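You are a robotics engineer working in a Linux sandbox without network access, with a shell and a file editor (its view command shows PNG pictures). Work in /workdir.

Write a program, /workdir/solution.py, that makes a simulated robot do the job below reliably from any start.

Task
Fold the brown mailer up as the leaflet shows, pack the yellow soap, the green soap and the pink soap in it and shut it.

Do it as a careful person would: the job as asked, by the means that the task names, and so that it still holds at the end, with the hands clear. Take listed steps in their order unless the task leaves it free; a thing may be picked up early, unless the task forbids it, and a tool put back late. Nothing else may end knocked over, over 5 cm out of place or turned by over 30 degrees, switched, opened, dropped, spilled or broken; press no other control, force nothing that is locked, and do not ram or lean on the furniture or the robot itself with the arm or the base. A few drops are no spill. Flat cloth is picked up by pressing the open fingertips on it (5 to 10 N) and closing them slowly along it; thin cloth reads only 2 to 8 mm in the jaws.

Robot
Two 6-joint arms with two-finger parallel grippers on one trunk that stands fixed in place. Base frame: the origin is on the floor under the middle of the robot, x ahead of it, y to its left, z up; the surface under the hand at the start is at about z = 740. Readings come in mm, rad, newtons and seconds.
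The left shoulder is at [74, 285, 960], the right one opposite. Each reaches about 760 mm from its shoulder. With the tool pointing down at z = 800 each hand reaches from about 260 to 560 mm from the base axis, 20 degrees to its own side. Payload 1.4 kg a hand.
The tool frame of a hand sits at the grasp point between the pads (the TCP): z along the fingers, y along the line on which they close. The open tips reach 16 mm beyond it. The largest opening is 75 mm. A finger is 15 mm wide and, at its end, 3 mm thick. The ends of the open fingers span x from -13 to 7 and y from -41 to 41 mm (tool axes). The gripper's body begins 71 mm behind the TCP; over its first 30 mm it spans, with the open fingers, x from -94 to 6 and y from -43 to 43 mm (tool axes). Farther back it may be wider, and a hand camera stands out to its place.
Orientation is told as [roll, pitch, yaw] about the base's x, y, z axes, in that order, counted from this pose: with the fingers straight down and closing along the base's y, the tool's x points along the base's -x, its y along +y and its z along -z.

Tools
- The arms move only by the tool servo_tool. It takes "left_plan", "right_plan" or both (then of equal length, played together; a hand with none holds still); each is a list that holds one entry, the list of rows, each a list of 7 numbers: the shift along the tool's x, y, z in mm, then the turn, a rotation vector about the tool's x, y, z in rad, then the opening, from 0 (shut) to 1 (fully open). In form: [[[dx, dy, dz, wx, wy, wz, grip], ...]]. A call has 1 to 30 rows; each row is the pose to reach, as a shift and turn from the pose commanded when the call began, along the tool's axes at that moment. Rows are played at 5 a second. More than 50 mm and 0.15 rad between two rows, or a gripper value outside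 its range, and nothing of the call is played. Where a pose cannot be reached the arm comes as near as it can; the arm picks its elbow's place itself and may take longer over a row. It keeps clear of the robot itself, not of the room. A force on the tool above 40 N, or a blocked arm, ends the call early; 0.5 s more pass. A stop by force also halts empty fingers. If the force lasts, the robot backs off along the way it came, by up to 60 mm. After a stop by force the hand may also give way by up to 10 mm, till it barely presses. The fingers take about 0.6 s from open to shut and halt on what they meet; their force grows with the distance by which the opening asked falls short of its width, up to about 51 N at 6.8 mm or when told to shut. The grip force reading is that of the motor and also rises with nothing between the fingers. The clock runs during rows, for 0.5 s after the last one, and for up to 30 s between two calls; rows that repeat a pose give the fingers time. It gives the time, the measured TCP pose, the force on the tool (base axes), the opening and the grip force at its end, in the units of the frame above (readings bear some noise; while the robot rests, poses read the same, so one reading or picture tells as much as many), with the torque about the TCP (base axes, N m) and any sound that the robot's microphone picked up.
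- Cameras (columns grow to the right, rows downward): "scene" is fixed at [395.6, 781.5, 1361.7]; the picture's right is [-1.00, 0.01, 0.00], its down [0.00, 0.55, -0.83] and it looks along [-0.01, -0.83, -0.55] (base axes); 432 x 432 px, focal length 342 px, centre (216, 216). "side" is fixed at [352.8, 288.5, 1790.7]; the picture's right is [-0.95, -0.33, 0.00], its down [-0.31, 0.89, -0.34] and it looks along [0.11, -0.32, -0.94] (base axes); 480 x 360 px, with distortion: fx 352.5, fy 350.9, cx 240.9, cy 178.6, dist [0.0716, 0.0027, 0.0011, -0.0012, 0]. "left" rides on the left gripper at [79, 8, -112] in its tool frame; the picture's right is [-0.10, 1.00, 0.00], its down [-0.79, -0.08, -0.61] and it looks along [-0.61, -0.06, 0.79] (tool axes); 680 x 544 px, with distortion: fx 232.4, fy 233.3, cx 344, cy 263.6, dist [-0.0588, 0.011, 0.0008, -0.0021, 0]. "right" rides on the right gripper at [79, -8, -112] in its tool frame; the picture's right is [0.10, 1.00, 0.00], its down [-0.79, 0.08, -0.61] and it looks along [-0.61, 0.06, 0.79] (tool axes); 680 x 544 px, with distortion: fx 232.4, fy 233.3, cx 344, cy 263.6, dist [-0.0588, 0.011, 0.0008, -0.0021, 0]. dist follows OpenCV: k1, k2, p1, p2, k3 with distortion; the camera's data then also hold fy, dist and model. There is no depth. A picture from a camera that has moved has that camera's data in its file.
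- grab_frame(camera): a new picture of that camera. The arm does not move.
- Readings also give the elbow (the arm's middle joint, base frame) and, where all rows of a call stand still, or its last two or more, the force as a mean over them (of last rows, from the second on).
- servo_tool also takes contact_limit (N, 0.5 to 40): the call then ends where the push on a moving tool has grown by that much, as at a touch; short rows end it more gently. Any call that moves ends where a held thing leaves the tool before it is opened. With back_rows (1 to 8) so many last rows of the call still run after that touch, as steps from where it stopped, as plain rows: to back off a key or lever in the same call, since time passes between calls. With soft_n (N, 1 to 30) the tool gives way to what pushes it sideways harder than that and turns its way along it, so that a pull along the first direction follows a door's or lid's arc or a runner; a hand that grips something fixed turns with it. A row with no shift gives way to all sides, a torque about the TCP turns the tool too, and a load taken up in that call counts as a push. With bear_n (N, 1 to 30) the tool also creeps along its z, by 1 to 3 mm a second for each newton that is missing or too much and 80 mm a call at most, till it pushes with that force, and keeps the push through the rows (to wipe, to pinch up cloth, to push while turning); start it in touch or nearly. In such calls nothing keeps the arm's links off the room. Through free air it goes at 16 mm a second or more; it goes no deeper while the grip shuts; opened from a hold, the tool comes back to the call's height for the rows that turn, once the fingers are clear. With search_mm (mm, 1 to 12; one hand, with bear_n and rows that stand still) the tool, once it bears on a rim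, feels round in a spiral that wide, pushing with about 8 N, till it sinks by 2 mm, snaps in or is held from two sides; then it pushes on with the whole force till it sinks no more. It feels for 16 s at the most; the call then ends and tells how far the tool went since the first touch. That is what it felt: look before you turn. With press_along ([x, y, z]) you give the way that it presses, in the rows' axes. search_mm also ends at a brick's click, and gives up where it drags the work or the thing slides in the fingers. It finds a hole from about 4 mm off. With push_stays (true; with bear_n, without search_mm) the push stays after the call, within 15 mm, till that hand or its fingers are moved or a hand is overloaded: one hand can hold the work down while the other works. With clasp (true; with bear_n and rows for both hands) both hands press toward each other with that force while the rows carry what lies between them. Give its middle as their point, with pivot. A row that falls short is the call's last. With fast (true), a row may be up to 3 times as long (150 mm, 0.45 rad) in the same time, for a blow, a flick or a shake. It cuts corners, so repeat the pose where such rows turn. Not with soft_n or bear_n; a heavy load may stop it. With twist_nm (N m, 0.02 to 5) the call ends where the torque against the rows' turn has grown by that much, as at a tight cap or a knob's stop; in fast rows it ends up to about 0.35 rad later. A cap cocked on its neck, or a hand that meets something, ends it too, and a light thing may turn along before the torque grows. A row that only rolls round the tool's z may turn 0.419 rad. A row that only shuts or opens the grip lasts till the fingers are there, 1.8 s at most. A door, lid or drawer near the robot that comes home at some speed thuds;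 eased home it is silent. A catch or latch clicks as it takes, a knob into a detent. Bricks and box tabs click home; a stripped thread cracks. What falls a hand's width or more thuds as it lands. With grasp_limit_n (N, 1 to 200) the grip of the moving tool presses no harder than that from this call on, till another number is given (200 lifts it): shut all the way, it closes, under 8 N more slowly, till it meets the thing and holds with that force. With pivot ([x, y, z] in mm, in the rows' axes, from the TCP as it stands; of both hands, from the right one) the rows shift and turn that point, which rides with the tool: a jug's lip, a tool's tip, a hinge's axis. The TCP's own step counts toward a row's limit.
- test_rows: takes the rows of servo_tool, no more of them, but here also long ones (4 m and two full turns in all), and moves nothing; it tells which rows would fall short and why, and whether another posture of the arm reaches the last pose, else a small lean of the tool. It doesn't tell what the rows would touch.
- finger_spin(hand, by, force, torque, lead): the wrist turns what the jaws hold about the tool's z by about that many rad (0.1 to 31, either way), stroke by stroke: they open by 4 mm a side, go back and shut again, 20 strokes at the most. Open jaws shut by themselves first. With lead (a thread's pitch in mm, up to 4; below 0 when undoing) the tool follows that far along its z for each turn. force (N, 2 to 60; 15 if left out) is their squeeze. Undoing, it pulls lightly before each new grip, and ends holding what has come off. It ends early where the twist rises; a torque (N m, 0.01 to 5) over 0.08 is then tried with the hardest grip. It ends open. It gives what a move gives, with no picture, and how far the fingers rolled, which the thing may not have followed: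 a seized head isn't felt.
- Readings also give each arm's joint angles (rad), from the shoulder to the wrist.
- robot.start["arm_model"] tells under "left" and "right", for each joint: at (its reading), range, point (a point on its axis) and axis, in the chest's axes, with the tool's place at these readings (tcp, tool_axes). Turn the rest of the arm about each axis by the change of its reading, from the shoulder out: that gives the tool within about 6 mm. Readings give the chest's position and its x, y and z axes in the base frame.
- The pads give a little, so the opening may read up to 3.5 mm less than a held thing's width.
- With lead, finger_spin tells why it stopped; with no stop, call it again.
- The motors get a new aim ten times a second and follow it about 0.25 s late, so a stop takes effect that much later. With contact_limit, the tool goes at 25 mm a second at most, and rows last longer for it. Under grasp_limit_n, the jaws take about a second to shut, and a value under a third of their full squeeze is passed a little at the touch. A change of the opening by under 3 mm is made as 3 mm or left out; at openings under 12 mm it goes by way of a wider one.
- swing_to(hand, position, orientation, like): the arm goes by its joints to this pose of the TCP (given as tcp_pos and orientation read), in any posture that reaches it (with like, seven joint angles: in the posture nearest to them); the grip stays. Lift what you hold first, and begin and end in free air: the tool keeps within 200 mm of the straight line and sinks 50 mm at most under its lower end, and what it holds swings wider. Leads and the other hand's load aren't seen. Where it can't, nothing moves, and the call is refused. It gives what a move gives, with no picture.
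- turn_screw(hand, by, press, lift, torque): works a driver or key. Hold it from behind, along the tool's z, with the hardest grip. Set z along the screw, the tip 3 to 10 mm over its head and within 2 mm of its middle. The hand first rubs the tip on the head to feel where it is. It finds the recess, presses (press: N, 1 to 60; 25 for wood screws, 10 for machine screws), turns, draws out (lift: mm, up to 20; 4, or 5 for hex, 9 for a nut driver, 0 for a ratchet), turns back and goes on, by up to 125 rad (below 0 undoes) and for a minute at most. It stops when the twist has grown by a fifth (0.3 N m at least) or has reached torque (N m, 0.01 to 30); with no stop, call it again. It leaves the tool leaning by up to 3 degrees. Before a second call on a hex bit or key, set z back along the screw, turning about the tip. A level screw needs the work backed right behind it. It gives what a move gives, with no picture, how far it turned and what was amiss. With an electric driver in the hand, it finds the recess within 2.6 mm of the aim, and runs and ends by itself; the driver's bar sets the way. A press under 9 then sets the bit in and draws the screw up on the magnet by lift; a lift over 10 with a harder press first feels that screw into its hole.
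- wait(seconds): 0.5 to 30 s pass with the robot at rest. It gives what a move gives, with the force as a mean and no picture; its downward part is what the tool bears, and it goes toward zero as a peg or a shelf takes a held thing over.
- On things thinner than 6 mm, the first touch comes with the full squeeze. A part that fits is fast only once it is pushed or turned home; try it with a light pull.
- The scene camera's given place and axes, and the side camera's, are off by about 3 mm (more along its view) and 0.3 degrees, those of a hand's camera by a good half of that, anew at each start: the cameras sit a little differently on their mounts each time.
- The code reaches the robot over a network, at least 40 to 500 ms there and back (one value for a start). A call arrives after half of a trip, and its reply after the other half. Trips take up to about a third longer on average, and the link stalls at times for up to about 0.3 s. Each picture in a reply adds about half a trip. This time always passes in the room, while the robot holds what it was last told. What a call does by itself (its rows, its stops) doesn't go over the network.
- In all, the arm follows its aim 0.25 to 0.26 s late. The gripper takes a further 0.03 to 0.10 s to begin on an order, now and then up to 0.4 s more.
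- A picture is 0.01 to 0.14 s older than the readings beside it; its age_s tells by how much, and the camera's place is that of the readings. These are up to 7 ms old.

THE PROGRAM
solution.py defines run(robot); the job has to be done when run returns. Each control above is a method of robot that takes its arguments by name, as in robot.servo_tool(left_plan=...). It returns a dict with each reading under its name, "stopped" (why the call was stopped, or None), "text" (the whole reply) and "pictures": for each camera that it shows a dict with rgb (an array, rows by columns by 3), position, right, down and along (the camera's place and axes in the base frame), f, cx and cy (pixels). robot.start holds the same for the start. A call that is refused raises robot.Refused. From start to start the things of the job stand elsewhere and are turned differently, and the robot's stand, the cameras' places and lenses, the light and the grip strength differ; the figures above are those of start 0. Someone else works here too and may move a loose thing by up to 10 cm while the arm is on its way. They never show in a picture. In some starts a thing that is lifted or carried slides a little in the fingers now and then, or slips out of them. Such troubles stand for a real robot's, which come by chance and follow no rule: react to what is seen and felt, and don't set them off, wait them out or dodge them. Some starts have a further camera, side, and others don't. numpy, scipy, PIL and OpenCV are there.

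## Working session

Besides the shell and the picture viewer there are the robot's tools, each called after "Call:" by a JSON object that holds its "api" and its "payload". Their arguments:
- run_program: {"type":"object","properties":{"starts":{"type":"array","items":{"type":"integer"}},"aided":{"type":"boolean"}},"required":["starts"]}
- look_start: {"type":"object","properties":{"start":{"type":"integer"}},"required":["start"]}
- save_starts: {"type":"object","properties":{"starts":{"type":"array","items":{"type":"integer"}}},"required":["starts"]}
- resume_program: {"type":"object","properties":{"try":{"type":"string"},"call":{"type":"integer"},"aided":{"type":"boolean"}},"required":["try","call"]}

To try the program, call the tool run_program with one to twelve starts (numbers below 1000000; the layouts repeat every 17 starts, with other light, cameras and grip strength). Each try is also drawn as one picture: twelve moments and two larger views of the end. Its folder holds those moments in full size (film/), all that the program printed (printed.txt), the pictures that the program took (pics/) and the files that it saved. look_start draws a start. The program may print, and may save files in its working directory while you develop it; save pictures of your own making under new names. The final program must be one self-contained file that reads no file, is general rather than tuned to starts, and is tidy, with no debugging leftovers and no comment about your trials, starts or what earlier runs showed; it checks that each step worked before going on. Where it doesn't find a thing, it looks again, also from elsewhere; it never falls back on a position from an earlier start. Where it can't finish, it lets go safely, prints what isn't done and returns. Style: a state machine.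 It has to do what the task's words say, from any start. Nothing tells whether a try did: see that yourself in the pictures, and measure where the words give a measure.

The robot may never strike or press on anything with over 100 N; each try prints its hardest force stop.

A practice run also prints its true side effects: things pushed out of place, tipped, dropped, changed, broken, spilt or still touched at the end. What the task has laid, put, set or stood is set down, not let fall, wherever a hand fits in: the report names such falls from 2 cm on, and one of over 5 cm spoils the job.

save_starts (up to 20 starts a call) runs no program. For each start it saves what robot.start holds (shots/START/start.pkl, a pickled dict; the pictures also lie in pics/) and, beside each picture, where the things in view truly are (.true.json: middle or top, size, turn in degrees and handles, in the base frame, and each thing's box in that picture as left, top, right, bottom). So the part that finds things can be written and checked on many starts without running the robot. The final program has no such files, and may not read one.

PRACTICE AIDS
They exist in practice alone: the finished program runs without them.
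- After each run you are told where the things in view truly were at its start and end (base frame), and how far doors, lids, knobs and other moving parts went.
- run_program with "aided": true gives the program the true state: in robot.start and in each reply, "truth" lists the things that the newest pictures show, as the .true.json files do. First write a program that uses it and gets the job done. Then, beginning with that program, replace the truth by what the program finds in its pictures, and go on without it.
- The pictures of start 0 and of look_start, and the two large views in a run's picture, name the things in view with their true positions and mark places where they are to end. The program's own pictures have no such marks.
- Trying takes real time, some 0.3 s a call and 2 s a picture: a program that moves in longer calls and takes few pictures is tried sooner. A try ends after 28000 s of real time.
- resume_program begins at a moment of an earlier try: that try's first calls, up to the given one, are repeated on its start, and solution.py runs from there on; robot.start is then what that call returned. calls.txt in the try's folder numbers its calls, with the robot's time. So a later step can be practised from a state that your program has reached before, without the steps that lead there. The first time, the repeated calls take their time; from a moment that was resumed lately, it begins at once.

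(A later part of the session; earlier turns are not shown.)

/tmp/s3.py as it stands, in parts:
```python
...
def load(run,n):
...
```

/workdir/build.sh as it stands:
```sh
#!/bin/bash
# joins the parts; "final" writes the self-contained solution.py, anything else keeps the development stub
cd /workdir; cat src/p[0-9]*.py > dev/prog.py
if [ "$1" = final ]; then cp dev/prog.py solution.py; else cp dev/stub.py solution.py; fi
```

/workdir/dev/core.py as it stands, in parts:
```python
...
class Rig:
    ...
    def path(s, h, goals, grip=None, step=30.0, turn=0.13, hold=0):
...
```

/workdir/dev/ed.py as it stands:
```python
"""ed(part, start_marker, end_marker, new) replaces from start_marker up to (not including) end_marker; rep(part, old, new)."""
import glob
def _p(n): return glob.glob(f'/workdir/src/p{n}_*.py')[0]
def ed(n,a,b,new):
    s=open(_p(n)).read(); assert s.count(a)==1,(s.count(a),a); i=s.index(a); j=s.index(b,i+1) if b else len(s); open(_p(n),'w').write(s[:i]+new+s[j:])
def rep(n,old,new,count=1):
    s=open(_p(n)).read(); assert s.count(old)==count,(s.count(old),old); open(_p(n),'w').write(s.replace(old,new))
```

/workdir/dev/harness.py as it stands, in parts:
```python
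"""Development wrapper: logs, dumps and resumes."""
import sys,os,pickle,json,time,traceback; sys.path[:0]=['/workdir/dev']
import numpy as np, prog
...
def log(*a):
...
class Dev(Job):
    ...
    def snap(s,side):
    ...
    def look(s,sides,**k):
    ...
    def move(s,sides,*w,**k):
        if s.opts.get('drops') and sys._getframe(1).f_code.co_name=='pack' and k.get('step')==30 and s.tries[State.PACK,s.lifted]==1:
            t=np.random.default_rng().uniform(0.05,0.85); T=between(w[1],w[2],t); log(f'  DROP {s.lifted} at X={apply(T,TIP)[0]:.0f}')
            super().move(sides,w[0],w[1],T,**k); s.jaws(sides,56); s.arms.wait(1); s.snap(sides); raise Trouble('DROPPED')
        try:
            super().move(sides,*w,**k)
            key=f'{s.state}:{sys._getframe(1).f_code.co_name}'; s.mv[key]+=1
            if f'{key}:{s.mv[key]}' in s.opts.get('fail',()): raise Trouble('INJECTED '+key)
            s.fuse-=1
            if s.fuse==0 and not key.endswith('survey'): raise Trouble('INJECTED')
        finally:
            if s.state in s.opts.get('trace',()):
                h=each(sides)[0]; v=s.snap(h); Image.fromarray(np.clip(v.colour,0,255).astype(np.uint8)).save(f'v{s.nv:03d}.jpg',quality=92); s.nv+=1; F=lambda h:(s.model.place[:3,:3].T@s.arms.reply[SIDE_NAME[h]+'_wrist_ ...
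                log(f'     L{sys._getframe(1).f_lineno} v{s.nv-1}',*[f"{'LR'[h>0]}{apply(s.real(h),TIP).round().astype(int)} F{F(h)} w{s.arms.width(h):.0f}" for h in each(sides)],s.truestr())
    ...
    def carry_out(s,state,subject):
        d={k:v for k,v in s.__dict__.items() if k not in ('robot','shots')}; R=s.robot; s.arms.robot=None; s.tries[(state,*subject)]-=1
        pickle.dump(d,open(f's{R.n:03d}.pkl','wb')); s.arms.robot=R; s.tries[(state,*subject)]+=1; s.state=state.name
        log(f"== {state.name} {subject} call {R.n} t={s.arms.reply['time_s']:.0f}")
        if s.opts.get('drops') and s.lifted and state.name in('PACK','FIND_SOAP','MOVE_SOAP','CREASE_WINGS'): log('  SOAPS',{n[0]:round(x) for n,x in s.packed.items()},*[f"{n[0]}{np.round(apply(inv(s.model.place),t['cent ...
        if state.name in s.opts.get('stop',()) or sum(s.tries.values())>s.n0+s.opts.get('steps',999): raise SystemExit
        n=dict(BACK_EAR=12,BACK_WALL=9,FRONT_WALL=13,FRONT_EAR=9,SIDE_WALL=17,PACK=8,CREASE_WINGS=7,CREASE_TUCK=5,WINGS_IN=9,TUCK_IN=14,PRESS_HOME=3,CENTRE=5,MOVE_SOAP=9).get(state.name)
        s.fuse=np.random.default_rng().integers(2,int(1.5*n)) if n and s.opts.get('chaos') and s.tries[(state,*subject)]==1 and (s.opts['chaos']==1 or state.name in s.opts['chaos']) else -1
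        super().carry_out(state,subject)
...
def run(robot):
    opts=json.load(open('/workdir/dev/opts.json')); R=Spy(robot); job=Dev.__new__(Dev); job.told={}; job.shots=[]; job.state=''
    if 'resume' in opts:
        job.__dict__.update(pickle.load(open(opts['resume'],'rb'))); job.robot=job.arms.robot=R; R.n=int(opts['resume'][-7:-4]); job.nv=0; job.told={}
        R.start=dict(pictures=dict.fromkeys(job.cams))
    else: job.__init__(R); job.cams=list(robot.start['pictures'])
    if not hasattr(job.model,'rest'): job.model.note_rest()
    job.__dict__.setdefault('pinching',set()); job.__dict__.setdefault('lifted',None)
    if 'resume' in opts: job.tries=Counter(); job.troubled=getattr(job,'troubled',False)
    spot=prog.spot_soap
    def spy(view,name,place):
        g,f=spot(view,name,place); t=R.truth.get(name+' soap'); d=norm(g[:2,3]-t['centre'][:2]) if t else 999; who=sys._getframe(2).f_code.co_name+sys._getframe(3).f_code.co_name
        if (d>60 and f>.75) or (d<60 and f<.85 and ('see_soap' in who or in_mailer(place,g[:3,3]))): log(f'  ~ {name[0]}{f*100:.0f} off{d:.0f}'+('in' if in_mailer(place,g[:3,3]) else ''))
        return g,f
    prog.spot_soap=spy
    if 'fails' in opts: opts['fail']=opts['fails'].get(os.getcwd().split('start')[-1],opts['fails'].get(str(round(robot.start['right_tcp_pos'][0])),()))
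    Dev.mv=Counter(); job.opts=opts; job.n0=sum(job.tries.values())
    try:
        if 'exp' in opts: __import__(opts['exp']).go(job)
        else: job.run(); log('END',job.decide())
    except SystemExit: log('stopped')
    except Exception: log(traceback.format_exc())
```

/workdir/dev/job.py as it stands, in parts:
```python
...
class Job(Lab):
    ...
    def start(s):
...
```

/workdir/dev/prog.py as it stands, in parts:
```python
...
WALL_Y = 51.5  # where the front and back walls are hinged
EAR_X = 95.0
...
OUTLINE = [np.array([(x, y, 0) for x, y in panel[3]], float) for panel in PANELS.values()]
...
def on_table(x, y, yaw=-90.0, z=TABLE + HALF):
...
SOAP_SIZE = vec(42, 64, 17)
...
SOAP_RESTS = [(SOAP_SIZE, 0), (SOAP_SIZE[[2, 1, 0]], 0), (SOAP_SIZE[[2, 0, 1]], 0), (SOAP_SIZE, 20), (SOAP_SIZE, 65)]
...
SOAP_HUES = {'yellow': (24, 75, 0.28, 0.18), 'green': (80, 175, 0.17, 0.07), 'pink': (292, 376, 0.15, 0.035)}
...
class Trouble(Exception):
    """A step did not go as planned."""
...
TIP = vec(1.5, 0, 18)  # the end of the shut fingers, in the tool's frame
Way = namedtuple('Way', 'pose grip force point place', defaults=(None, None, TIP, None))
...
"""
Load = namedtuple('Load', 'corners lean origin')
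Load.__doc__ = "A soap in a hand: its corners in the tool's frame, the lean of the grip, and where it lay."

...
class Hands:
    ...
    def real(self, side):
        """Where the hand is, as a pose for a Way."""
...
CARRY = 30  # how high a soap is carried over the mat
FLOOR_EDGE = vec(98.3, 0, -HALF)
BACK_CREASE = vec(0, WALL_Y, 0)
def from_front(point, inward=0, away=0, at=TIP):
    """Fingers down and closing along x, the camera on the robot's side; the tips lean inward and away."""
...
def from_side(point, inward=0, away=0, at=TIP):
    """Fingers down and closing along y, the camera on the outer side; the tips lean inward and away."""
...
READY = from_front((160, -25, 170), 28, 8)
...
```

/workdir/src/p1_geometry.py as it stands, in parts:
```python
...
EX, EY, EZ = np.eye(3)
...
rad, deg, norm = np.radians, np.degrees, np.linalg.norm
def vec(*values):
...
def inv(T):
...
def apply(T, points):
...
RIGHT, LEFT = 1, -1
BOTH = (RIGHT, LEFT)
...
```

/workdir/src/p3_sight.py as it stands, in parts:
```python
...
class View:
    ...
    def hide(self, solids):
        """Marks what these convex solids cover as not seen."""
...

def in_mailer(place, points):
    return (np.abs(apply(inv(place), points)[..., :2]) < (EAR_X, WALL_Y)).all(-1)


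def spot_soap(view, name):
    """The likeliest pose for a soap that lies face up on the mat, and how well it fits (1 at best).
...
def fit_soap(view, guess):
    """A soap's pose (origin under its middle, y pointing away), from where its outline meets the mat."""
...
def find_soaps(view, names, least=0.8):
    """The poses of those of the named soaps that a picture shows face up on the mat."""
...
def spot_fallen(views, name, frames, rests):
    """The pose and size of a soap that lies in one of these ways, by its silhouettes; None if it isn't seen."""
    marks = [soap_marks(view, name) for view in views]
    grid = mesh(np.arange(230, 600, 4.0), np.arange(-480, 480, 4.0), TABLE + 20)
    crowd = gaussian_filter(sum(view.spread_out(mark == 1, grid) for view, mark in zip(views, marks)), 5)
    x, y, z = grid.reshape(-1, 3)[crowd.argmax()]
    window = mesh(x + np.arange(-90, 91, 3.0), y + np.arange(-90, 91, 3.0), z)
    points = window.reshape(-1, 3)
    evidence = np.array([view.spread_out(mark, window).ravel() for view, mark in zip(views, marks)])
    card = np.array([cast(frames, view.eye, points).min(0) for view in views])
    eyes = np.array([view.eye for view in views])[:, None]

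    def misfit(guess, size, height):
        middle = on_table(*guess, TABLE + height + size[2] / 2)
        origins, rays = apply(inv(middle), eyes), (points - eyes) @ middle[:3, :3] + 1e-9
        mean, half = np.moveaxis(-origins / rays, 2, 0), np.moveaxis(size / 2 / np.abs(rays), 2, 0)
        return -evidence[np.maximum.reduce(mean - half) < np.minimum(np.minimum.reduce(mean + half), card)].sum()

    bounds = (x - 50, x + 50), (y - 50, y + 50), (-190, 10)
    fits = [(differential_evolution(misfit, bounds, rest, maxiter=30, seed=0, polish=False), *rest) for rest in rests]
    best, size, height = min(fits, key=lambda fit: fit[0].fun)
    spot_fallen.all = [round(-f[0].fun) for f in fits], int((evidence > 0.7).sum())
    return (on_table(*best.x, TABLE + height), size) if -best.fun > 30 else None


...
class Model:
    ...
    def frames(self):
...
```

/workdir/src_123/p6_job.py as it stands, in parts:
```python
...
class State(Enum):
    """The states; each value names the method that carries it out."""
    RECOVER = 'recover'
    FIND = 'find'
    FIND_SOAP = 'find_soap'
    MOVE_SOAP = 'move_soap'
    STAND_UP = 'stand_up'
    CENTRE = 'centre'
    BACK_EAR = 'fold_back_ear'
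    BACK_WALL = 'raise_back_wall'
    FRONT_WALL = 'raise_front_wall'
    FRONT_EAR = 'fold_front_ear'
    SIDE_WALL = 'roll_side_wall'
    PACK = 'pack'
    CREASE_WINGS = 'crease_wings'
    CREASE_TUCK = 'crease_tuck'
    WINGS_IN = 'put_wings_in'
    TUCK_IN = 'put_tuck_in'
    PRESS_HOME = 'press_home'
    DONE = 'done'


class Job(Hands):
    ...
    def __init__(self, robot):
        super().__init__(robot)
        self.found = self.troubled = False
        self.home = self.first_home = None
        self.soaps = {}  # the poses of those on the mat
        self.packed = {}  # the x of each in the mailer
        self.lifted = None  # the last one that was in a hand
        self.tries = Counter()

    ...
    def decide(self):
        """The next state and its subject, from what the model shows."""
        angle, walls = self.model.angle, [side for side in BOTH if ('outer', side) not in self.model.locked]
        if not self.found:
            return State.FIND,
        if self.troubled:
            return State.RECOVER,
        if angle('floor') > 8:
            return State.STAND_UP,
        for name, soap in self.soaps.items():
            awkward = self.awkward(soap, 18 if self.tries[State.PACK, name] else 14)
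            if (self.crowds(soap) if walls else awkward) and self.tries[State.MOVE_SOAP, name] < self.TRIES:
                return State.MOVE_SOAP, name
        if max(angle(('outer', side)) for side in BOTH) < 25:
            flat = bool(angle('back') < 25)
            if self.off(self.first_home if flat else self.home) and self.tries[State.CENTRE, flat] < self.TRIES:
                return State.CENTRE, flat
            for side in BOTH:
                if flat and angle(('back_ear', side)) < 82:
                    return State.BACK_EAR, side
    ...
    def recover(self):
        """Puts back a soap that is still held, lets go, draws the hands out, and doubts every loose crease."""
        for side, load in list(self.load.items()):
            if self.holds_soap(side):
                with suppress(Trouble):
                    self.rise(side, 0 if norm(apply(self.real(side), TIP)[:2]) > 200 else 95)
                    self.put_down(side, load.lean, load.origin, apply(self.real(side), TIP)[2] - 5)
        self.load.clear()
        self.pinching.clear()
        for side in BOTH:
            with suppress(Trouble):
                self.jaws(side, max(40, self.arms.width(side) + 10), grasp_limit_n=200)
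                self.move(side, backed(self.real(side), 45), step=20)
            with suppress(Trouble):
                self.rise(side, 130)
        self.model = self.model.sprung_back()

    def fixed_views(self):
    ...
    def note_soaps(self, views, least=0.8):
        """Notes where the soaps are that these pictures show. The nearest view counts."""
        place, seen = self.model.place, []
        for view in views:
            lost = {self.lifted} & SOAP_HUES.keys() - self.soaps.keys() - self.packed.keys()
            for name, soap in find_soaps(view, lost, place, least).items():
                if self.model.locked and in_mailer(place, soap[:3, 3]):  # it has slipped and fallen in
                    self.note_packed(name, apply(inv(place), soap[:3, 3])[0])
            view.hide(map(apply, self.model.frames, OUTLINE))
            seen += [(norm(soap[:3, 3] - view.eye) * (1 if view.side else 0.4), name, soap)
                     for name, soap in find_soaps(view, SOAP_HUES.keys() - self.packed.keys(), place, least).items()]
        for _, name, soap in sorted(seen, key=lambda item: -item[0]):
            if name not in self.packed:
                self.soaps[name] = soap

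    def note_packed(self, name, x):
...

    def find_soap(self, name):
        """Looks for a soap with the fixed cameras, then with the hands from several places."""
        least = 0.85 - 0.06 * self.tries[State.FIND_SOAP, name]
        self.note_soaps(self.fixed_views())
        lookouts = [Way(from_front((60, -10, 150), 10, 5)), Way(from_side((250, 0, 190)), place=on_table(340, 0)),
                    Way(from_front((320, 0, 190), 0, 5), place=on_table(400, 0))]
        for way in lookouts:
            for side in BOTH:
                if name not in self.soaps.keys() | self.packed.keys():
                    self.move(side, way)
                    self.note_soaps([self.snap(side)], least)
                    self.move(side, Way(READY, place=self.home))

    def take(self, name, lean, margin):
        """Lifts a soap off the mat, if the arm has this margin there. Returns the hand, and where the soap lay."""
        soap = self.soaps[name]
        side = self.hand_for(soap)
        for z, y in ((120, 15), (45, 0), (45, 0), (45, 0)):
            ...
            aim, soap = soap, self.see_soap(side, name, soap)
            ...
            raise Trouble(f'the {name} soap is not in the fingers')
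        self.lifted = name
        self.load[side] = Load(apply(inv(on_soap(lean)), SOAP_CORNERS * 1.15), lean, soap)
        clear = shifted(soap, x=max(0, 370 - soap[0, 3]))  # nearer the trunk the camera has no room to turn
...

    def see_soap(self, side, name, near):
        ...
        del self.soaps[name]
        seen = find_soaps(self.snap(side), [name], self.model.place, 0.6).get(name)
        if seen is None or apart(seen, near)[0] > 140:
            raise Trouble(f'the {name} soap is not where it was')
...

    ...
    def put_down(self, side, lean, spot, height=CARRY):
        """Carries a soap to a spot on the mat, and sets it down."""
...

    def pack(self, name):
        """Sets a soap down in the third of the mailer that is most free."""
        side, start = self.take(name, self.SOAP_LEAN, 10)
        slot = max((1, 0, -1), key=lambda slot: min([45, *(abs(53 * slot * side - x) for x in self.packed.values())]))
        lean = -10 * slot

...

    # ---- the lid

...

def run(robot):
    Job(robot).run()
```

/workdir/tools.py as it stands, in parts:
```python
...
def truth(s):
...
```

```bash
cd /workdir && cat > /tmp/e2.py <<'E'
import sys; sys.path.insert(0,'/workdir/dev')
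from ed import *
rep(6,'''    MOVE_SOAP = 'move_soap'
''','''    RETRIEVE = 'retrieve'
    MOVE_SOAP = 'move_soap'
''')
rep(6,'''        self.lifted = None  # the last one that was in a hand
''','''        self.fallen = set()  # those that have slipped, and may lie on any face
''')
rep(6,'''            return State.STAND_UP,
''','''            return State.STAND_UP,
        for name in self.fallen - self.soaps.keys() - self.packed.keys():
            return State.RETRIEVE, name
''')
rep(6,'''                    self.put_down(side, load.lean, load.origin, apply(self.real(side), TIP)[2] - 5)
''','''                    self.put_down(side, load.lean, load.origin, apply(self.real(side), TIP)[2] - 5)
        self.fallen.update(load.name for load in self.load.values())
''')
rep(6,'''        place, seen = self.model.place, []
        for view in views:
            lost = {self.lifted} & SOAP_HUES.keys() - self.soaps.keys() - self.packed.keys()
            for name, soap in find_soaps(view, lost, place, least).items():
                if self.model.locked and in_mailer(place, soap[:3, 3]):  # it has slipped and fallen in
                    self.note_packed(name, apply(inv(place), soap[:3, 3])[0])
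            view.hide(map(apply, self.model.frames, OUTLINE))
            seen += [(norm(soap[:3, 3] - view.eye) * (1 if view.side else 0.4), name, soap)
                     for name, soap in find_soaps(view, SOAP_HUES.keys() - self.packed.keys(), place, least).items()]
        for _, name, soap in sorted(seen, key=lambda item: -item[0]):
            if name not in self.packed:
                self.soaps[name] = soap
''','''        names, seen = SOAP_HUES.keys() - self.packed.keys() - self.fallen, []
        for view in views:
            view.hide(map(apply, self.model.frames, OUTLINE))
            seen += [(norm(soap[:3, 3] - view.eye) * (1 if view.side else 0.4), name, soap)
                     for name, soap in find_soaps(view, names, least).items()]
        for _, name, soap in sorted(seen, key=lambda item: -item[0]):
            self.soaps[name] = soap
''')
rep(6,'''    def find_soap(self, name):
        """Looks for a soap with the fixed cameras, then with the hands from several places."""
        least = 0.85 - 0.06 * self.tries[State.FIND_SOAP, name]
        self.note_soaps(self.fixed_views())
        lookouts = [Way(from_front((60, -10, 150), 10, 5)), Way(from_side((250, 0, 190)), place=on_table(340, 0)),
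                    Way(from_front((320, 0, 190), 0, 5), place=on_table(400, 0))]
        for way in lookouts:
            for side in BOTH:
                if name not in self.soaps.keys() | self.packed.keys():
                    self.move(side, way)
                    self.note_soaps([self.snap(side)], least)
                    self.move(side, Way(READY, place=self.home))
''','''    def views_about(self):
        """Pictures from the hands where they wait, then from the fixed cameras, then from other places."""
        yield [self.snap(side) for side in BOTH]
        yield self.fixed_views()
        for way in (Way(from_front((60, -10, 150), 10, 5)), Way(from_side((250, 0, 190)), place=on_table(340, 0)),
                    Way(from_front((320, 0, 190), 0, 5), place=on_table(400, 0))):
            for side in BOTH:
                self.move(side, way)
                view = self.snap(side)
                self.move(side, Way(READY, place=self.home))
                yield [view]

    def find_soap(self, name):
        for views in self.views_about():
            self.note_soaps(views, 0.85 - 0.06 * self.tries[State.FIND_SOAP, name])
            if name in self.soaps:
                return

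    def retrieve(self, name):
        """Finds a soap that has slipped. If it stands up, or lies badly by a wall, it is drawn clear."""
        sightings = (spot_fallen(views, name, self.model.frames, SOAP_RESTS) for views in self.views_about())
        soap, size = next(filter(None, sightings), (None, None))
        if soap is None:
            raise Trouble(f'the {name} soap is not seen')
        local = inv(self.model.place) @ soap
        (x, y, z), across = local[:3, 3], local[:3, 0]
        inside = abs(x) < EAR_X and abs(y) < WALL_Y and z < 40
        if size[2] > SOAP_SIZE[2]:
            pull = across * np.sign(across @ (x, y, 0)) * (-45 if inside else 70)
        elif inside:
            pull = vec(SLOT * np.clip(round(x / SLOT), -1, 1) - x, 4 - y, 0)
        else:
            pull = (np.copysign(215, x) - x) * EX * (abs(x) < 175)
        if norm(pull) > 11:
            self.rake(vec(x, y, z + size[2]), pull)
        elif inside:
            self.note_packed(name, x)
        else:
            self.soaps[name] = soap

    def rake(self, top, pull):
        """Draws a soap along under the shut fingertips, which land on its `top`. One that stands tips over."""
        side = RIGHT if top[0] > 0 else LEFT

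        def finger(point, force=0):
            x, y, z = point * (side, 1, 1)
            return Way(from_front((x, y, z), np.interp(x, (60, 110), (0, 10)), 33), force=-force * EZ)

        top = vec(top[0], np.clip(top[1], -10, top[1] + 16 if top[1] < -10 else None), top[2])
        self.move(side, finger(vec(top[0], top[1] - 20, 115)), grip=0)
        self.look(side)
        self.move(side, finger(top + 15 * EZ), step=20, contact_limit=12)
        self.move(side, finger(top), finger(top, 4), step=6, hold=1)
        self.move(side, finger(top + pull, 4), step=8, hold=1)
        self.move(side, finger(top + pull + 10 * EZ), finger(top + pull + (0, -20, 100)))
''')
rep(6,'''        self.lifted = name
        self.load[side] = Load(apply''','''        del self.tries[State.RETRIEVE, name]
        self.load[side] = Load(name, apply''')
rep(4,"namedtuple('Load', 'corners lean origin')","namedtuple('Load', 'name corners lean origin')")
rep(4,'''"A soap in a hand: its corners in the tool's frame, the lean''','''"A soap in a hand: its name, its corners in the tool's frame, the lean''')
rep(6,'''        seen = find_soaps(self.snap(side), [name], self.model.place, 0.6).get(name)
''','''        view = self.snap(side)
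        if name in self.fallen:
            flat = spot_fallen([view], name, self.model.frames, SOAP_RESTS[:1])
            seen = flat and fit_soap(view, flat[0])
        else:
            seen = find_soaps(view, [name], 0.6).get(name)
''')
s=open('/workdir/src/p6_job.py').read()
import re
i=s.index('    def pack(self'); j=s.index('    # ---- the lid')
s=s[:i]+s[i:j].replace('53 * slot','SLOT * slot')+s[j:]
open('/workdir/src/p6_job.py','w').write(s)
rep(5,'''FLOOR_EDGE =''','''SLOT = 53  # the spacing of the packed soaps
FLOOR_EDGE =''')
rep(3,'''def in_mailer(place, points):
    return (np.abs(apply(inv(place), points)[..., :2]) < (EAR_X, WALL_Y)).all(-1)


''','')
rep(3,'''    best, size, height = min(fits, key=lambda fit: fit[0].fun)
''','''    best, size, height = min(fits, key=lambda fit: fit[0].fun * (1.15 if fit is fits[0] else 1))
''')
h=open('/workdir/dev/harness.py').read()
h=h.replace("s.tries[State.PACK,s.lifted]==1:","s.tries[State.PACK,s.load[sides].name]==1:").replace("log(f'  DROP {s.lifted} at","log(f'  DROP {s.load[sides].name} at")
h=h.replace("if s.opts.get('drops') and s.lifted and state.name in('PACK','FIND_SOAP','MOVE_SOAP','CREASE_WINGS')","if s.fallen and state.name in('PACK','FIND_SOAP','MOVE_SOAP','CREASE_WINGS','RETRIEVE')")
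h=h.replace("job.__dict__.setdefault('lifted',None)","job.__dict__.setdefault('fallen',set())")
i=h.index("    spot=prog.spot_soap"); j=h.index("    if 'fails' in opts")
h=h[:i]+'''    spot=prog.spot_fallen
    def spy(views,name,frames,rests):
        r=spot(views,name,frames,rests); t=R.truth.get(name+' soap'); P=inv(frames[0])
        log(f"  ~ {name[0]} n{len(views)}",'none' if r is None else f"{np.round(apply(P,apply(r[0],(0,0,r[1][2]/2)))).astype(int)} h{r[1][2]:.0f}",f"true{np.round(apply(P,t['centre'])).astype(int)}" if t else '',getattr(spy,'all',''))
        return r
    prog.spot_fallen=spy
'''+h[j:]
h=h.replace("def run(robot):","""_Load=prog.Load
def run(robot):""").replace("job.__dict__.update(pickle.load(open(opts['resume'],'rb')));","job.__dict__.update(unpickle(opts['resume']));").replace("_Load=prog.Load\n","""def unpickle(f):
    class U(pickle.Unpickler):
        def find_class(s,m,n): return type('L',(tuple,),dict(__new__=lambda c,*a:tuple.__new__(c,a))) if n=='Load' else super().find_class(m,n)
    d=U(open(f,'rb')).load(); d['load']={k:Load(*v) if len(v)==4 else Load(d['lifted'],*v) for k,v in d['load'].items()}; return d
""")
open('/workdir/dev/harness.py','w').write(h)
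E
python3 /tmp/e2.py; grep -H "== RECOVER" runs/125_*/log.txt; dev/o.sh 125_start1057 285 5 nohalt RETRIEVE
```

```text
runs/125_start1053/log.txt:== RECOVER [] call 285 t=556
runs/125_start1053/log.txt:== RECOVER [] call 310 t=601
runs/125_start1053/log.txt:== RECOVER [] call 335 t=644
runs/125_start1054/log.txt:== RECOVER [] call 243 t=425
runs/125_start1054/log.txt:== RECOVER [] call 358 t=650
runs/125_start1054/log.txt:== RECOVER [] call 405 t=718
runs/125_start1055/log.txt:== RECOVER [] call 261 t=420
runs/125_start1055/log.txt:== RECOVER [] call 355 t=590
runs/125_start1056/log.txt:== RECOVER [] call 288 t=473
runs/125_start1056/log.txt:== RECOVER [] call 313 t=509
runs/125_start1056/log.txt:== RECOVER [] call 329 t=530
runs/125_start1056/log.txt:== RECOVER [] call 345 t=550
runs/125_start1056/log.txt:== RECOVER [] call 361 t=570
runs/125_start1057/log.txt:== RECOVER [] call 285 t=450
runs/125_start1058/log.txt:== RECOVER [] call 313 t=588
runs/125_start1058/log.txt:== RECOVER [] call 361 t=667
runs/125_start1058/log.txt:== RECOVER [] call 386 t=704
runs/125_start1058/log.txt:== RECOVER [] call 411 t=741
runs/125_start1058/log.txt:== RECOVER [] call 436 t=781
```

Call:
{"api": "resume_program", "payload": {"try": "125_start1057", "call": 285, "aided": true}}

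```text
start 1057: the program ran to its end; ended at 653 s after 135 calls; force stops 0; side effects: none; picture: runs/126_start1057/film.png
truly, at the start (base frame, mm): brown mailer middle [288.0, -18.0, 741.0], turned -116.0 degrees; yellow soap middle [309.0, 285.0, 748.0], turned -110.0 degrees; brown mailer inside top [292.0, -20.0, 743.0], turned -116.0 degrees; green soap middle [285.0, -373.0, 748.0], turned -63.0 degrees; pink soap middle [374.0, -386.0, 748.0], turned -96.0 degrees; brown mailer front wall middle [214.0, 18.0, 741.0], turned to 0.0 degrees (shut 90.0, open 0.0); brown mailer right back ear middle [311.0, -159.0, 741.0], turned to 0.0 degrees (shut 90.0, open 0.0); brown mailer right lid wing middle [389.0, -188.0, 741.0], turned to 0.0 degrees (shut 90.0, open 0.0); brown mailer left front ear middle [265.0, 123.0, 741.0], turned to -0.0 degrees (shut 90.0, open 0.0); brown mailer left outer wall middle [344.0, 99.0, 741.0], turned to -0.0 degrees (shut 90.0, open 0.0); brown mailer back wall middle [363.0, -54.0, 741.0], turned to -0.0 degrees (shut 90.0, open 0.0); brown mailer right wall top middle [217.0, -167.0, 741.0], turned to -0.0 degrees (shut 90.0, open 0.0); brown mailer right inner wall middle [202.0, -197.0, 741.0], turned to -0.0 degrees (shut 90.0, open 0.0); brown mailer right outer wall middle [232.0, -135.0, 741.0], turned to -0.0 degrees (shut 90.0, open 0.0); brown mailer left wall top middle [359.0, 131.0, 741.0], turned to -0.0 degrees (shut 90.0, open 0.0); brown mailer left back ear middle [413.0, 53.0, 741.0], turned to 0.0 degrees (shut 90.0, open 0.0)
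truly, at the end (base frame, mm): brown mailer middle [379.0, -26.0, 741.0], turned -87.0 degrees; yellow soap middle [394.0, 27.0, 751.0], turned 93.0 degrees; brown mailer inside top [383.0, -26.0, 743.0], turned -87.0 degrees; green soap middle [400.0, -80.0, 751.0], turned -87.0 degrees; pink soap middle [398.0, -28.0, 751.0], turned -87.0 degrees; brown mailer left lid wing middle [406.0, 74.0, 854.0], turned to 60.5 degrees (shut 90.0, open 0.0); brown mailer right lid wing middle [417.0, -123.0, 854.0], turned to 61.2 degrees (shut 90.0, open 0.0); brown mailer right wall top middle [385.0, -121.0, 805.0], turned to 79.7 degrees (shut 90.0, open 0.0); brown mailer left wall top middle [374.0, 69.0, 805.0], turned to 80.5 degrees (shut 90.0, open 0.0); brown mailer right outer wall middle [385.0, -125.0, 773.0], turned to 89.6 degrees (shut 90.0, open 0.0); brown mailer right inner wall middle [385.0, -118.0, 775.0], turned to 99.5 degrees (shut 90.0, open 0.0); brown mailer tuck flap middle [407.0, -25.0, 918.0], turned to 59.6 degrees (shut 90.0, open 0.0); brown mailer right front ear middle [356.0, -123.0, 772.0], turned to 89.5 degrees (shut 90.0, open 0.0); brown mailer left outer wall middle [374.0, 72.0, 773.0], turned to 89.6 degrees (shut 90.0, open 0.0); brown mailer left inner wall middle [374.0, 65.0, 775.0], turned to 98.7 degrees (shut 90.0, open 0.0); brown mailer left front ear middle [345.0, 67.0, 772.0], turned to 89.5 degrees (shut 90.0, open 0.0)
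truly, parts that move: brown mailer front wall turns from 90 (shut) to 0 (open) degrees: 0 at the start, 0 to 150.5 on the way, 89.4 at the end; brown mailer right back ear turns from 90 (shut) to 0 (open) degrees: 0 at the start, 0 to 156.1 on the way, 89.5 at the end; brown mailer right lid wing turns from 90 (shut) to 0 (open) degrees: 0 at the start, -0.2 to 121 on the way, 61.2 at the end; brown mailer left front ear turns from 90 (shut) to 0 (open) degrees: -0 at the start, -41.9 to 155.9 on the way, 89.5 at the end; brown mailer left outer wall turns from 90 (shut) to 0 (open) degrees: -0 at the start, -0 to 90.4 on the way, 89.6 at the end; brown mailer back wall turns from 90 (shut) to 0 (open) degrees: -0 at the start, -0 to 92.7 on the way, 89.8 at the end; brown mailer right wall top turns from 90 (shut) to 0 (open) degrees: -0 at the start, -0 to 82.1 on the way, 79.7 at the end; brown mailer right inner wall turns from 90 (shut) to 0 (open) degrees: -0 at the start, -0 to 110.3 on the way, 99.5 at the end
```

```bash
cd /workdir && cat > dev/rl.sh <<'E'
#!/bin/bash
# short log of the soap stage
for f in /workdir/runs/$1*/log.txt; do echo "--- $f" | sed 's/.*runs.//'; awk '/== (PACK|RECOVER|RETRIEVE)/{p=1} p' $f | grep -E "^==|DROP|SOAPS|TROUBLE|  ~ |END|passed its limit|out of reach|Error|File|${2:-zzzz}" | grep -vE "== (RECOVER|CREASE_TUCK|WINGS_IN)" | sed -E 's/ t=[0-9]+//; s/ +/ /g' | cut -c1-150; done
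E
chmod +x dev/rl.sh; dev/rl.sh 126 ' L[0-9]'
```

```text
126_start1057/log.txt
== RETRIEVE ['yellow'] call 295
 SOAPS {} y[-151 -11 7] yaw40 tilt180 g[ 346 -121 7] yaw-63 tilt0 p[363 -33 7] yaw-96 tilt0
 ~ y n2 [-153 -8 7] h17 true[-151 -11 7] ([298, 67, 73, 21, -18], 293)
 L1918 v2 L[151 -34 112] F[-1 2 1] w0 box(388,-23,-88)
 L1920 v4 L[153 -10 31] F[ 0 -2 2] w0 box(388,-23,-88) front=89 back=90
 L1921 v5 L[152 -8 17] F[ 3 -4 11] w0 box(388,-23,-88)
 L1922 v6 L[212 -6 18] F[-2 2 1] w0 box(388,-23,-88)
 L1923 v7 L[212 -22 118] F[ 1 0 -1] w0 
 L1460 v8 R[159 -31 169] F[ 1 -3 0] w75 L[162 -12 169] F[ 0 -3 -1] w74 
== RETRIEVE ['yellow'] call 314
 SOAPS {}
 ~ y n2 [-211 -4 7] h17 ([559, 228, 125, 180, -2], 540)
 L1460 v11 R[159 -33 169] F[-1 5 1] w75 L[160 -19 170] F[0 3 0] w74 
== PACK ['yellow'] call 321
 SOAPS {}
 ~ y n1 [-209 -6 7] h17 ([278], 277)
 ~ y n1 [-210 -5 7] h17 ([299], 292)
 ~ y n1 [-210 -7 7] h17 ([290], 284)
== PACK ['green'] call 342
 SOAPS {'y': -53} y[-52 2 10] yaw92 tilt180 g[ 346 -121 6] yaw-63 tilt0 p[363 -32 6] yaw-96 tilt0
== PACK ['pink'] call 365
 SOAPS {'y': -53, 'g': 53} y[-52 2 10] yaw92 tilt180 g[55 -2 10] yaw-87 tilt0 p[363 -35 7] yaw-96 tilt0
== CREASE_WINGS [] call 388
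 SOAPS {'y': -53, 'g': 53, 'p': 0} y[-52 2 10] yaw92 tilt180 g[56 -3 10] yaw-86 tilt0 p[ 3 -2 10] yaw-87 tilt0
```

```bash
cd /workdir && python3 - <<'E'
h=open('/workdir/dev/harness.py').read()
h=h.replace("    if 'resume' in opts:\n        job.__dict__","""    if 'resume' not in opts and robot.start['time_s']>0:
        import glob,re; st=os.getcwd().split('start')[-1].split('/')[0]; C=[]
        for f in glob.glob('/workdir/runs/1[23]*_start*/log.txt'):
            for c,t in re.findall(r'call (\\d+) t=(\\d+)',open(f).read()):
                if abs(float(t)-robot.start['time_s'])<6:
                    p=os.path.dirname(f)+f'/s{int(c):03d}.pkl'; r=unpickle(p)['arms'].reply
                    C.append((sum(norm(np.subtract(r[k],robot.start[k])) for k in('left_tcp_pos','right_tcp_pos'))+abs(r['time_s']-robot.start['time_s'])/5,p))
        opts['resume']=min(C)[1]; log('resumed',min(C))
    if 'resume' in opts:
        job.__dict__""")
open('/workdir/dev/harness.py','w').write(h)
E
dev/o.sh - 0 4 nohalt RETRIEVE -CREASE_WINGS
```

```text
(no output)
```

Call:
{"api": "resume_program", "payload": {"try": "125_start1058", "call": 361, "aided": true}}

```text
start 1058: the program ran to its end; ended at 818 s after 99 calls; force stops 0; side effects: none; picture: runs/127_start1058/film.png
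truly, at the start (base frame, mm): brown mailer middle [277.0, -58.0, 741.0], turned -83.0 degrees; yellow soap middle [287.0, 268.0, 748.0], turned -57.0 degrees; brown mailer inside top [281.0, -58.0, 743.0], turned -83.0 degrees; green soap middle [298.0, -377.0, 748.0], turned -102.0 degrees; pink soap middle [384.0, -331.0, 748.0], turned -85.0 degrees; brown mailer right inner wall middle [301.0, -256.0, 741.0], turned to -0.0 degrees (shut 90.0, open 0.0); brown mailer left outer wall middle [262.0, 71.0, 741.0], turned to -0.0 degrees (shut 90.0, open 0.0); brown mailer right wall top middle [297.0, -222.0, 741.0], turned to -0.0 degrees (shut 90.0, open 0.0); brown mailer left wall top middle [258.0, 105.0, 741.0], turned to -0.0 degrees (shut 90.0, open 0.0); brown mailer left back ear middle [344.0, 68.0, 741.0], turned to 0.0 degrees (shut 90.0, open 0.0); brown mailer left front ear middle [182.0, 49.0, 741.0], turned to -0.0 degrees (shut 90.0, open 0.0); brown mailer right outer wall middle [293.0, -187.0, 741.0], turned to -0.0 degrees (shut 90.0, open 0.0); brown mailer back wall middle [360.0, -49.0, 741.0], turned to -0.0 degrees (shut 90.0, open 0.0); brown mailer left inner wall middle [254.0, 139.0, 741.0], turned to -0.0 degrees (shut 90.0, open 0.0); brown mailer front wall middle [195.0, -68.0, 741.0], turned to 0.0 degrees (shut 90.0, open 0.0); brown mailer right back ear middle [372.0, -165.0, 741.0], turned to 0.0 degrees (shut 90.0, open 0.0)
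truly, at the end (base frame, mm): brown mailer middle [389.0, -30.0, 741.0], turned -87.0 degrees; yellow soap middle [392.0, 23.0, 751.0], turned -87.0 degrees; brown mailer inside top [393.0, -30.0, 743.0], turned -87.0 degrees; green soap middle [395.0, -86.0, 751.0], turned -86.0 degrees; pink soap middle [391.0, -31.0, 751.0], turned -87.0 degrees; brown mailer left lid wing middle [437.0, 83.0, 854.0], turned to -0.5 degrees (shut 90.0, open 0.0); brown mailer right lid wing middle [448.0, -137.0, 854.0], turned to 0.0 degrees (shut 90.0, open 0.0); brown mailer left wall top middle [385.0, 65.0, 805.0], turned to 82.7 degrees (shut 90.0, open 0.0); brown mailer right wall top middle [394.0, -125.0, 805.0], turned to 79.9 degrees (shut 90.0, open 0.0); brown mailer left outer wall middle [384.0, 69.0, 773.0], turned to 89.6 degrees (shut 90.0, open 0.0); brown mailer right front ear middle [365.0, -126.0, 772.0], turned to 89.5 degrees (shut 90.0, open 0.0); brown mailer right outer wall middle [394.0, -128.0, 773.0], turned to 89.6 degrees (shut 90.0, open 0.0); brown mailer left inner wall middle [385.0, 61.0, 775.0], turned to 96.6 degrees (shut 90.0, open 0.0); brown mailer left front ear middle [355.0, 64.0, 772.0], turned to 89.4 degrees (shut 90.0, open 0.0); brown mailer right inner wall middle [394.0, -121.0, 775.0], turned to 99.4 degrees (shut 90.0, open 0.0); brown mailer left back ear middle [414.0, 67.0, 772.0], turned to 89.5 degrees (shut 90.0, open 0.0)
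truly, parts that move: brown mailer right inner wall turns from 90 (shut) to 0 (open) degrees: -0 at the start, -0 to 110.4 on the way, 99.4 at the end; brown mailer left outer wall turns from 90 (shut) to 0 (open) degrees: -0 at the start, -0 to 90.5 on the way, 89.6 at the end; brown mailer right wall top turns from 90 (shut) to 0 (open) degrees: -0 at the start, -0 to 79.9 on the way, 79.9 at the end; brown mailer left wall top turns from 90 (shut) to 0 (open) degrees: -0 at the start, -0 to 84.2 on the way, 82.7 at the end; brown mailer left back ear turns from 90 (shut) to 0 (open) degrees: 0 at the start, 0 to 157.3 on the way, 89.5 at the end; brown mailer left front ear turns from 90 (shut) to 0 (open) degrees: -0 at the start, -32 to 157.6 on the way, 89.4 at the end; brown mailer right outer wall turns from 90 (shut) to 0 (open) degrees: -0 at the start, -0 to 90.5 on the way, 89.6 at the end; brown mailer back wall turns from 90 (shut) to 0 (open) degrees: -0 at the start, -0 to 92.7 on the way, 89.4 at the end
```

Call:
{"api": "resume_program", "payload": {"try": "125_start1056", "call": 288, "aided": true}}

```text
start 1056: the program ran to its end; ended at 566 s after 78 calls; force stops 0; side effects: honey soap was dropped, not set down; yellow soap was let fall 7 cm into its place; picture: runs/128_start1056/film.png
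truly, at the start (base frame, mm): brown mailer middle [351.0, 33.0, 741.0], turned -31.0 degrees; yellow soap middle [360.0, 331.0, 748.0], turned -57.0 degrees; brown mailer inside top [353.0, 37.0, 743.0], turned -31.0 degrees; green soap middle [288.0, -320.0, 748.0], turned -102.0 degrees; pink soap middle [408.0, -302.0, 748.0], turned -82.0 degrees; brown mailer right front ear middle [411.0, -97.0, 741.0], turned to -0.0 degrees (shut 90.0, open 0.0); brown mailer left outer wall middle [240.0, 100.0, 741.0], turned to -0.0 degrees (shut 90.0, open 0.0); brown mailer left wall top middle [210.0, 117.0, 741.0], turned to -0.0 degrees (shut 90.0, open 0.0); brown mailer left front ear middle [209.0, 23.0, 741.0], turned to -0.0 degrees (shut 90.0, open 0.0); brown mailer front wall middle [309.0, -38.0, 741.0], turned to 0.0 degrees (shut 90.0, open 0.0); brown mailer left back ear middle [292.0, 163.0, 741.0], turned to 0.0 degrees (shut 90.0, open 0.0); brown mailer left inner wall middle [180.0, 135.0, 741.0], turned to -0.0 degrees (shut 90.0, open 0.0); brown mailer back wall middle [394.0, 105.0, 741.0], turned to -0.0 degrees (shut 90.0, open 0.0); brown mailer right outer wall middle [463.0, -33.0, 741.0], turned to -0.0 degrees (shut 90.0, open 0.0); brown mailer right wall top middle [493.0, -51.0, 741.0], turned to -0.0 degrees (shut 90.0, open 0.0); brown mailer right inner wall middle [522.0, -68.0, 741.0], turned to -0.0 degrees (shut 90.0, open 0.0)
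truly, at the end (base frame, mm): brown mailer middle [394.0, 9.0, 741.0], turned -93.0 degrees; yellow soap middle [402.0, 55.0, 751.0], turned 85.0 degrees; brown mailer inside top [398.0, 9.0, 743.0], turned -93.0 degrees; green soap middle [394.0, -46.0, 751.0], turned -94.0 degrees; pink soap middle [408.0, -302.0, 748.0], turned -82.0 degrees; brown mailer right lid wing middle [442.0, -104.0, 854.0], turned to -1.4 degrees (shut 90.0, open 0.0); brown mailer left lid wing middle [453.0, 116.0, 854.0], turned to 0.0 degrees (shut 90.0, open 0.0); brown mailer right wall top middle [389.0, -86.0, 805.0], turned to 79.8 degrees (shut 90.0, open 0.0); brown mailer left wall top middle [399.0, 104.0, 805.0], turned to 81.0 degrees (shut 90.0, open 0.0); brown mailer left front ear middle [370.0, 106.0, 772.0], turned to 89.5 degrees (shut 90.0, open 0.0); brown mailer right outer wall middle [389.0, -89.0, 773.0], turned to 89.6 degrees (shut 90.0, open 0.0); brown mailer left outer wall middle [399.0, 107.0, 773.0], turned to 89.6 degrees (shut 90.0, open 0.0); brown mailer right inner wall middle [389.0, -82.0, 775.0], turned to 99.5 degrees (shut 90.0, open 0.0); brown mailer left inner wall middle [399.0, 100.0, 775.0], turned to 98.3 degrees (shut 90.0, open 0.0); brown mailer right front ear middle [360.0, -84.0, 772.0], turned to 89.5 degrees (shut 90.0, open 0.0); brown mailer right back ear middle [418.0, -87.0, 772.0], turned to 89.5 degrees (shut 90.0, open 0.0)
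truly, parts that move: brown mailer right front ear turns from 90 (shut) to 0 (open) degrees: -0 at the start, -24.1 to 155.7 on the way, 89.5 at the end; brown mailer left outer wall turns from 90 (shut) to 0 (open) degrees: -0 at the start, -0 to 90.4 on the way, 89.6 at the end; brown mailer left wall top turns from 90 (shut) to 0 (open) degrees: -0 at the start, -0 to 81.1 on the way, 81 at the end; brown mailer left front ear turns from 90 (shut) to 0 (open) degrees: -0 at the start, -24.1 to 158.7 on the way, 89.5 at the end; brown mailer front wall turns from 90 (shut) to 0 (open) degrees: 0 at the start, 0 to 145.1 on the way, 89.3 at the end; brown mailer left back ear turns from 90 (shut) to 0 (open) degrees: 0 at the start, 0 to 156.6 on the way, 89.5 at the end; brown mailer left inner wall turns from 90 (shut) to 0 (open) degrees: -0 at the start, -0 to 110.3 on the way, 98.3 at the end; brown mailer back wall turns from 90 (shut) to 0 (open) degrees: -0 at the start, -0 to 92.7 on the way, 89.6 at the end
```

Call:
{"api": "resume_program", "payload": {"try": "125_start1053", "call": 285, "aided": true}}

```text
start 1053: the program ran to its end; ended at 692 s after 80 calls; force stops 0; side effects: honey soap was dropped, not set down; yellow soap was let fall 8 cm into its place; picture: runs/129_start1053/film.png
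truly, at the start (base frame, mm): brown mailer middle [359.0, -43.0, 741.0], turned -123.0 degrees; yellow soap middle [337.0, 229.0, 748.0], turned -89.0 degrees; brown mailer inside top [362.0, -46.0, 743.0], turned -123.0 degrees; green soap middle [363.0, -437.0, 748.0], turned -65.0 degrees; pink soap middle [514.0, -383.0, 748.0], turned -60.0 degrees; brown mailer front wall middle [290.0, 2.0, 741.0], turned to 0.0 degrees (shut 90.0, open 0.0); brown mailer left front ear middle [355.0, 100.0, 741.0], turned to -0.0 degrees (shut 90.0, open 0.0); brown mailer right front ear middle [226.0, -97.0, 741.0], turned to -0.0 degrees (shut 90.0, open 0.0); brown mailer left outer wall middle [430.0, 65.0, 741.0], turned to -0.0 degrees (shut 90.0, open 0.0); brown mailer right outer wall middle [288.0, -152.0, 741.0], turned to -0.0 degrees (shut 90.0, open 0.0); brown mailer left wall top middle [449.0, 94.0, 741.0], turned to -0.0 degrees (shut 90.0, open 0.0); brown mailer back wall middle [428.0, -89.0, 741.0], turned to -0.0 degrees (shut 90.0, open 0.0); brown mailer right wall top middle [268.0, -181.0, 741.0], turned to -0.0 degrees (shut 90.0, open 0.0); brown mailer left inner wall middle [468.0, 123.0, 741.0], turned to -0.0 degrees (shut 90.0, open 0.0); brown mailer left back ear middle [491.0, 10.0, 741.0], turned to 0.0 degrees (shut 90.0, open 0.0); brown mailer right back ear middle [363.0, -186.0, 741.0], turned to 0.0 degrees (shut 90.0, open 0.0)
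truly, at the end (base frame, mm): brown mailer middle [385.0, -20.0, 741.0], turned -90.0 degrees; yellow soap middle [393.0, 36.0, 751.0], turned 85.0 degrees; brown mailer inside top [389.0, -20.0, 743.0], turned -90.0 degrees; green soap middle [387.0, -74.0, 751.0], turned -90.0 degrees; pink soap middle [389.0, -22.0, 751.0], turned -91.0 degrees; brown mailer left lid wing middle [440.0, 90.0, 854.0], turned to -1.2 degrees (shut 90.0, open 0.0); brown mailer right lid wing middle [438.0, -130.0, 854.0], turned to 0.0 degrees (shut 90.0, open 0.0); brown mailer left wall top middle [386.0, 75.0, 805.0], turned to 79.2 degrees (shut 90.0, open 0.0); brown mailer right wall top middle [385.0, -115.0, 805.0], turned to 79.8 degrees (shut 90.0, open 0.0); brown mailer left outer wall middle [386.0, 79.0, 773.0], turned to 89.6 degrees (shut 90.0, open 0.0); brown mailer left front ear middle [357.0, 76.0, 772.0], turned to 89.5 degrees (shut 90.0, open 0.0); brown mailer left inner wall middle [386.0, 72.0, 775.0], turned to 100.0 degrees (shut 90.0, open 0.0); brown mailer right outer wall middle [385.0, -118.0, 773.0], turned to 89.6 degrees (shut 90.0, open 0.0); brown mailer right front ear middle [356.0, -115.0, 772.0], turned to 89.5 degrees (shut 90.0, open 0.0); brown mailer right inner wall middle [385.0, -111.0, 775.0], turned to 99.4 degrees (shut 90.0, open 0.0); brown mailer left back ear middle [415.0, 75.0, 772.0], turned to 89.5 degrees (shut 90.0, open 0.0)
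truly, parts that move: brown mailer front wall turns from 90 (shut) to 0 (open) degrees: 0 at the start, 0 to 150.1 on the way, 89.3 at the end; brown mailer left front ear turns from 90 (shut) to 0 (open) degrees: -0 at the start, -40.5 to 160.7 on the way, 89.5 at the end; brown mailer right front ear turns from 90 (shut) to 0 (open) degrees: -0 at the start, -40.5 to 158.6 on the way, 89.5 at the end; brown mailer left outer wall turns from 90 (shut) to 0 (open) degrees: -0 at the start, -0 to 90.5 on the way, 89.6 at the end; brown mailer right outer wall turns from 90 (shut) to 0 (open) degrees: -0 at the start, -0 to 90.4 on the way, 89.6 at the end; brown mailer left wall top turns from 90 (shut) to 0 (open) degrees: -0 at the start, -0 to 81.2 on the way, 79.2 at the end; brown mailer back wall turns from 90 (shut) to 0 (open) degrees: -0 at the start, -0 to 91.5 on the way, 89.3 at the end; brown mailer right wall top turns from 90 (shut) to 0 (open) degrees: -0 at the start, -0 to 87 on the way, 79.8 at the end
```

```bash
cd /workdir && dev/rl.sh '12[789]' ' L192[12]|resumed'
```

```text
127_start1058/log.txt
== RETRIEVE ['green'] call 371
 SOAPS {'y': -53} y[-53 2 10] yaw-87 tilt0 g[141 -26 20] yaw-91 tilt90 p[301 -15 6] yaw-85 tilt0
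 ~ g n2 [139 -25 20] h42 true[141 -26 20] ([140, 339, 11, 210, -202], 274)
 L1921 v5 R[138 -10 42] F[ 2 -4 13] w0 box(388,-30,-88)
 L1922 v6 R[210 -19 37] F[-1 3 -2] w0 box(388,-30,-88)
== RETRIEVE ['green'] call 390
 SOAPS {'y': -53} y[-52 1 10] yaw-87 tilt0 g[154 -23 7] yaw-90 tilt0 p[302 -16 7] yaw-85 tilt0
 ~ g n2 [153 -22 7] h17 true[154 -23 7] ([273, 15, -20, -28, -67], 211)
 L1921 v14 R[153 -10 16] F[ 2 -2 12] w0 box(388,-30,-88)
 L1922 v15 R[212 -8 17] F[-2 0 4] w0 box(388,-30,-88)
== RETRIEVE ['green'] call 409
 SOAPS {'y': -53} y[-51 2 10] yaw-87 tilt0 g[210 -18 7] yaw-90 tilt0 p[302 -16 7] yaw-85 tilt0
 ~ g n2 [210 -17 7] h17 true[210 -18 7] ([449, 149, 244, 157, -2], 306)
== PACK ['green'] call 416
 SOAPS {'y': -53} y[-52 1 10] yaw-87 tilt0 g[210 -18 6] yaw-90 tilt0 p[302 -16 6] yaw-85 tilt0
 ~ g n1 [210 -15 7] h17 true[210 -18 6] ([214], 142)
 ~ g n1 [210 -16 7] h17 true[210 -18 6] ([226], 160)
 ~ g n1 [210 -17 7] h17 true[210 -18 6] ([238], 175)
== PACK ['pink'] call 439
 SOAPS {'y': -53, 'g': 53} y[-51 3 10] yaw-87 tilt0 g[56 1 10] yaw-86 tilt0 p[301 -18 7] yaw-85 tilt0
== CREASE_WINGS [] call 460
 SOAPS {'y': -53, 'g': 53, 'p': 0} y[-51 2 10] yaw-87 tilt0 g[58 1 10] yaw-86 tilt0 p[ 3 -1 10] yaw-87 tilt0
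128_start1056/log.txt
== RETRIEVE ['yellow'] call 298
 SOAPS {} y[-62 -17 25] yaw81 tilt106 g[403 -30 6] yaw-90 tilt0 p[312 33 6] yaw-82 tilt0
 ~ y n2 [-68 -11 27] h17 true[-62 -17 25] ([85, 165, 148, 203, 47], 249)
 L1921 v5 L[ 71 -14 33] F[ 0 -1 2] w0 box(393,9,-93)
 L1922 v6 L[54 0 33] F[ 3 -2 1] w0 box(393,9,-93)
== RETRIEVE ['yellow'] call 317
 SOAPS {} y[-44 -16 10] yaw84 tilt180 g[403 -29 6] yaw-90 tilt0 p[312 33 6] yaw-82 tilt0
 ~ y n2 [-47 -16 7] h17 true[-44 -16 10] ([422, 382, 248, 370, 96], 479)
 L1921 v14 L[ 49 -13 18] F[ 1 -4 19] w0 box(393,9,-93)
 L1922 v15 L[49 10 19] F[ 1 -7 11] w0 box(393,9,-93)
== RETRIEVE ['yellow'] call 336
 SOAPS {} y[-45 5 10] yaw85 tilt180 g[402 -30 6] yaw-90 tilt0 p[311 33 6] yaw-82 tilt0
 ~ y n2 [-47 6 7] h17 true[-45 5 10] ([557, 506, 304, 488, 193], 612)
== PACK ['green'] call 343
 SOAPS {'y': -47} y[-45 4 10] yaw85 tilt180 g[402 -31 6] yaw-90 tilt0 p[311 32 6] yaw-82 tilt0
== PACK ['pink'] call 366
 SOAPS {'y': -47, 'g': 53} y[-44 5 10] yaw85 tilt180 g[57 3 10] yaw-94 tilt0 p[312 31 7] yaw-82 tilt0
129_start1053/log.txt
== RETRIEVE ['yellow'] call 295
 SOAPS {} y[-62 -16 10] yaw88 tilt180 g[415 -20 7] yaw-65 tilt0 p[360 131 7] yaw-60 tilt0
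 ~ y n2 [-61 -15 7] h17 true[-62 -16 10] ([343, 333, 271, 323, 145], 448)
 L1921 v5 L[ 62 -11 19] F[ 4 -6 19] w0 box(385,-19,-91)
 L1922 v6 L[54 10 20] F[ 3 -7 13] w0 box(385,-19,-91)
== RETRIEVE ['yellow'] call 314
 SOAPS {} y[-53 7 10] yaw88 tilt180 g[415 -20 7] yaw-65 tilt0 p[361 131 7] yaw-60 tilt0
 ~ y n2 [-51 7 7] h17 true[-53 7 10] ([513, 463, 298, 449, 166], 563)
== PACK ['green'] call 321
 SOAPS {'y': -50} y[-54 6 10] yaw88 tilt180 g[414 -21 6] yaw-65 tilt0 p[360 130 6] yaw-60 tilt0
== PACK ['pink'] call 344
 SOAPS {'y': -50, 'g': 53} y[-52 7 10] yaw88 tilt180 g[52 2 10] yaw-90 tilt0 p[362 127 8] yaw-60 tilt0
== CREASE_WINGS [] call 365
 SOAPS {'y': -50, 'g': 53, 'p': 0} y[-58 9 10] yaw85 tilt180 g[52 2 10] yaw-90 tilt0 p[ 0 5 10] yaw-91 tilt0
```

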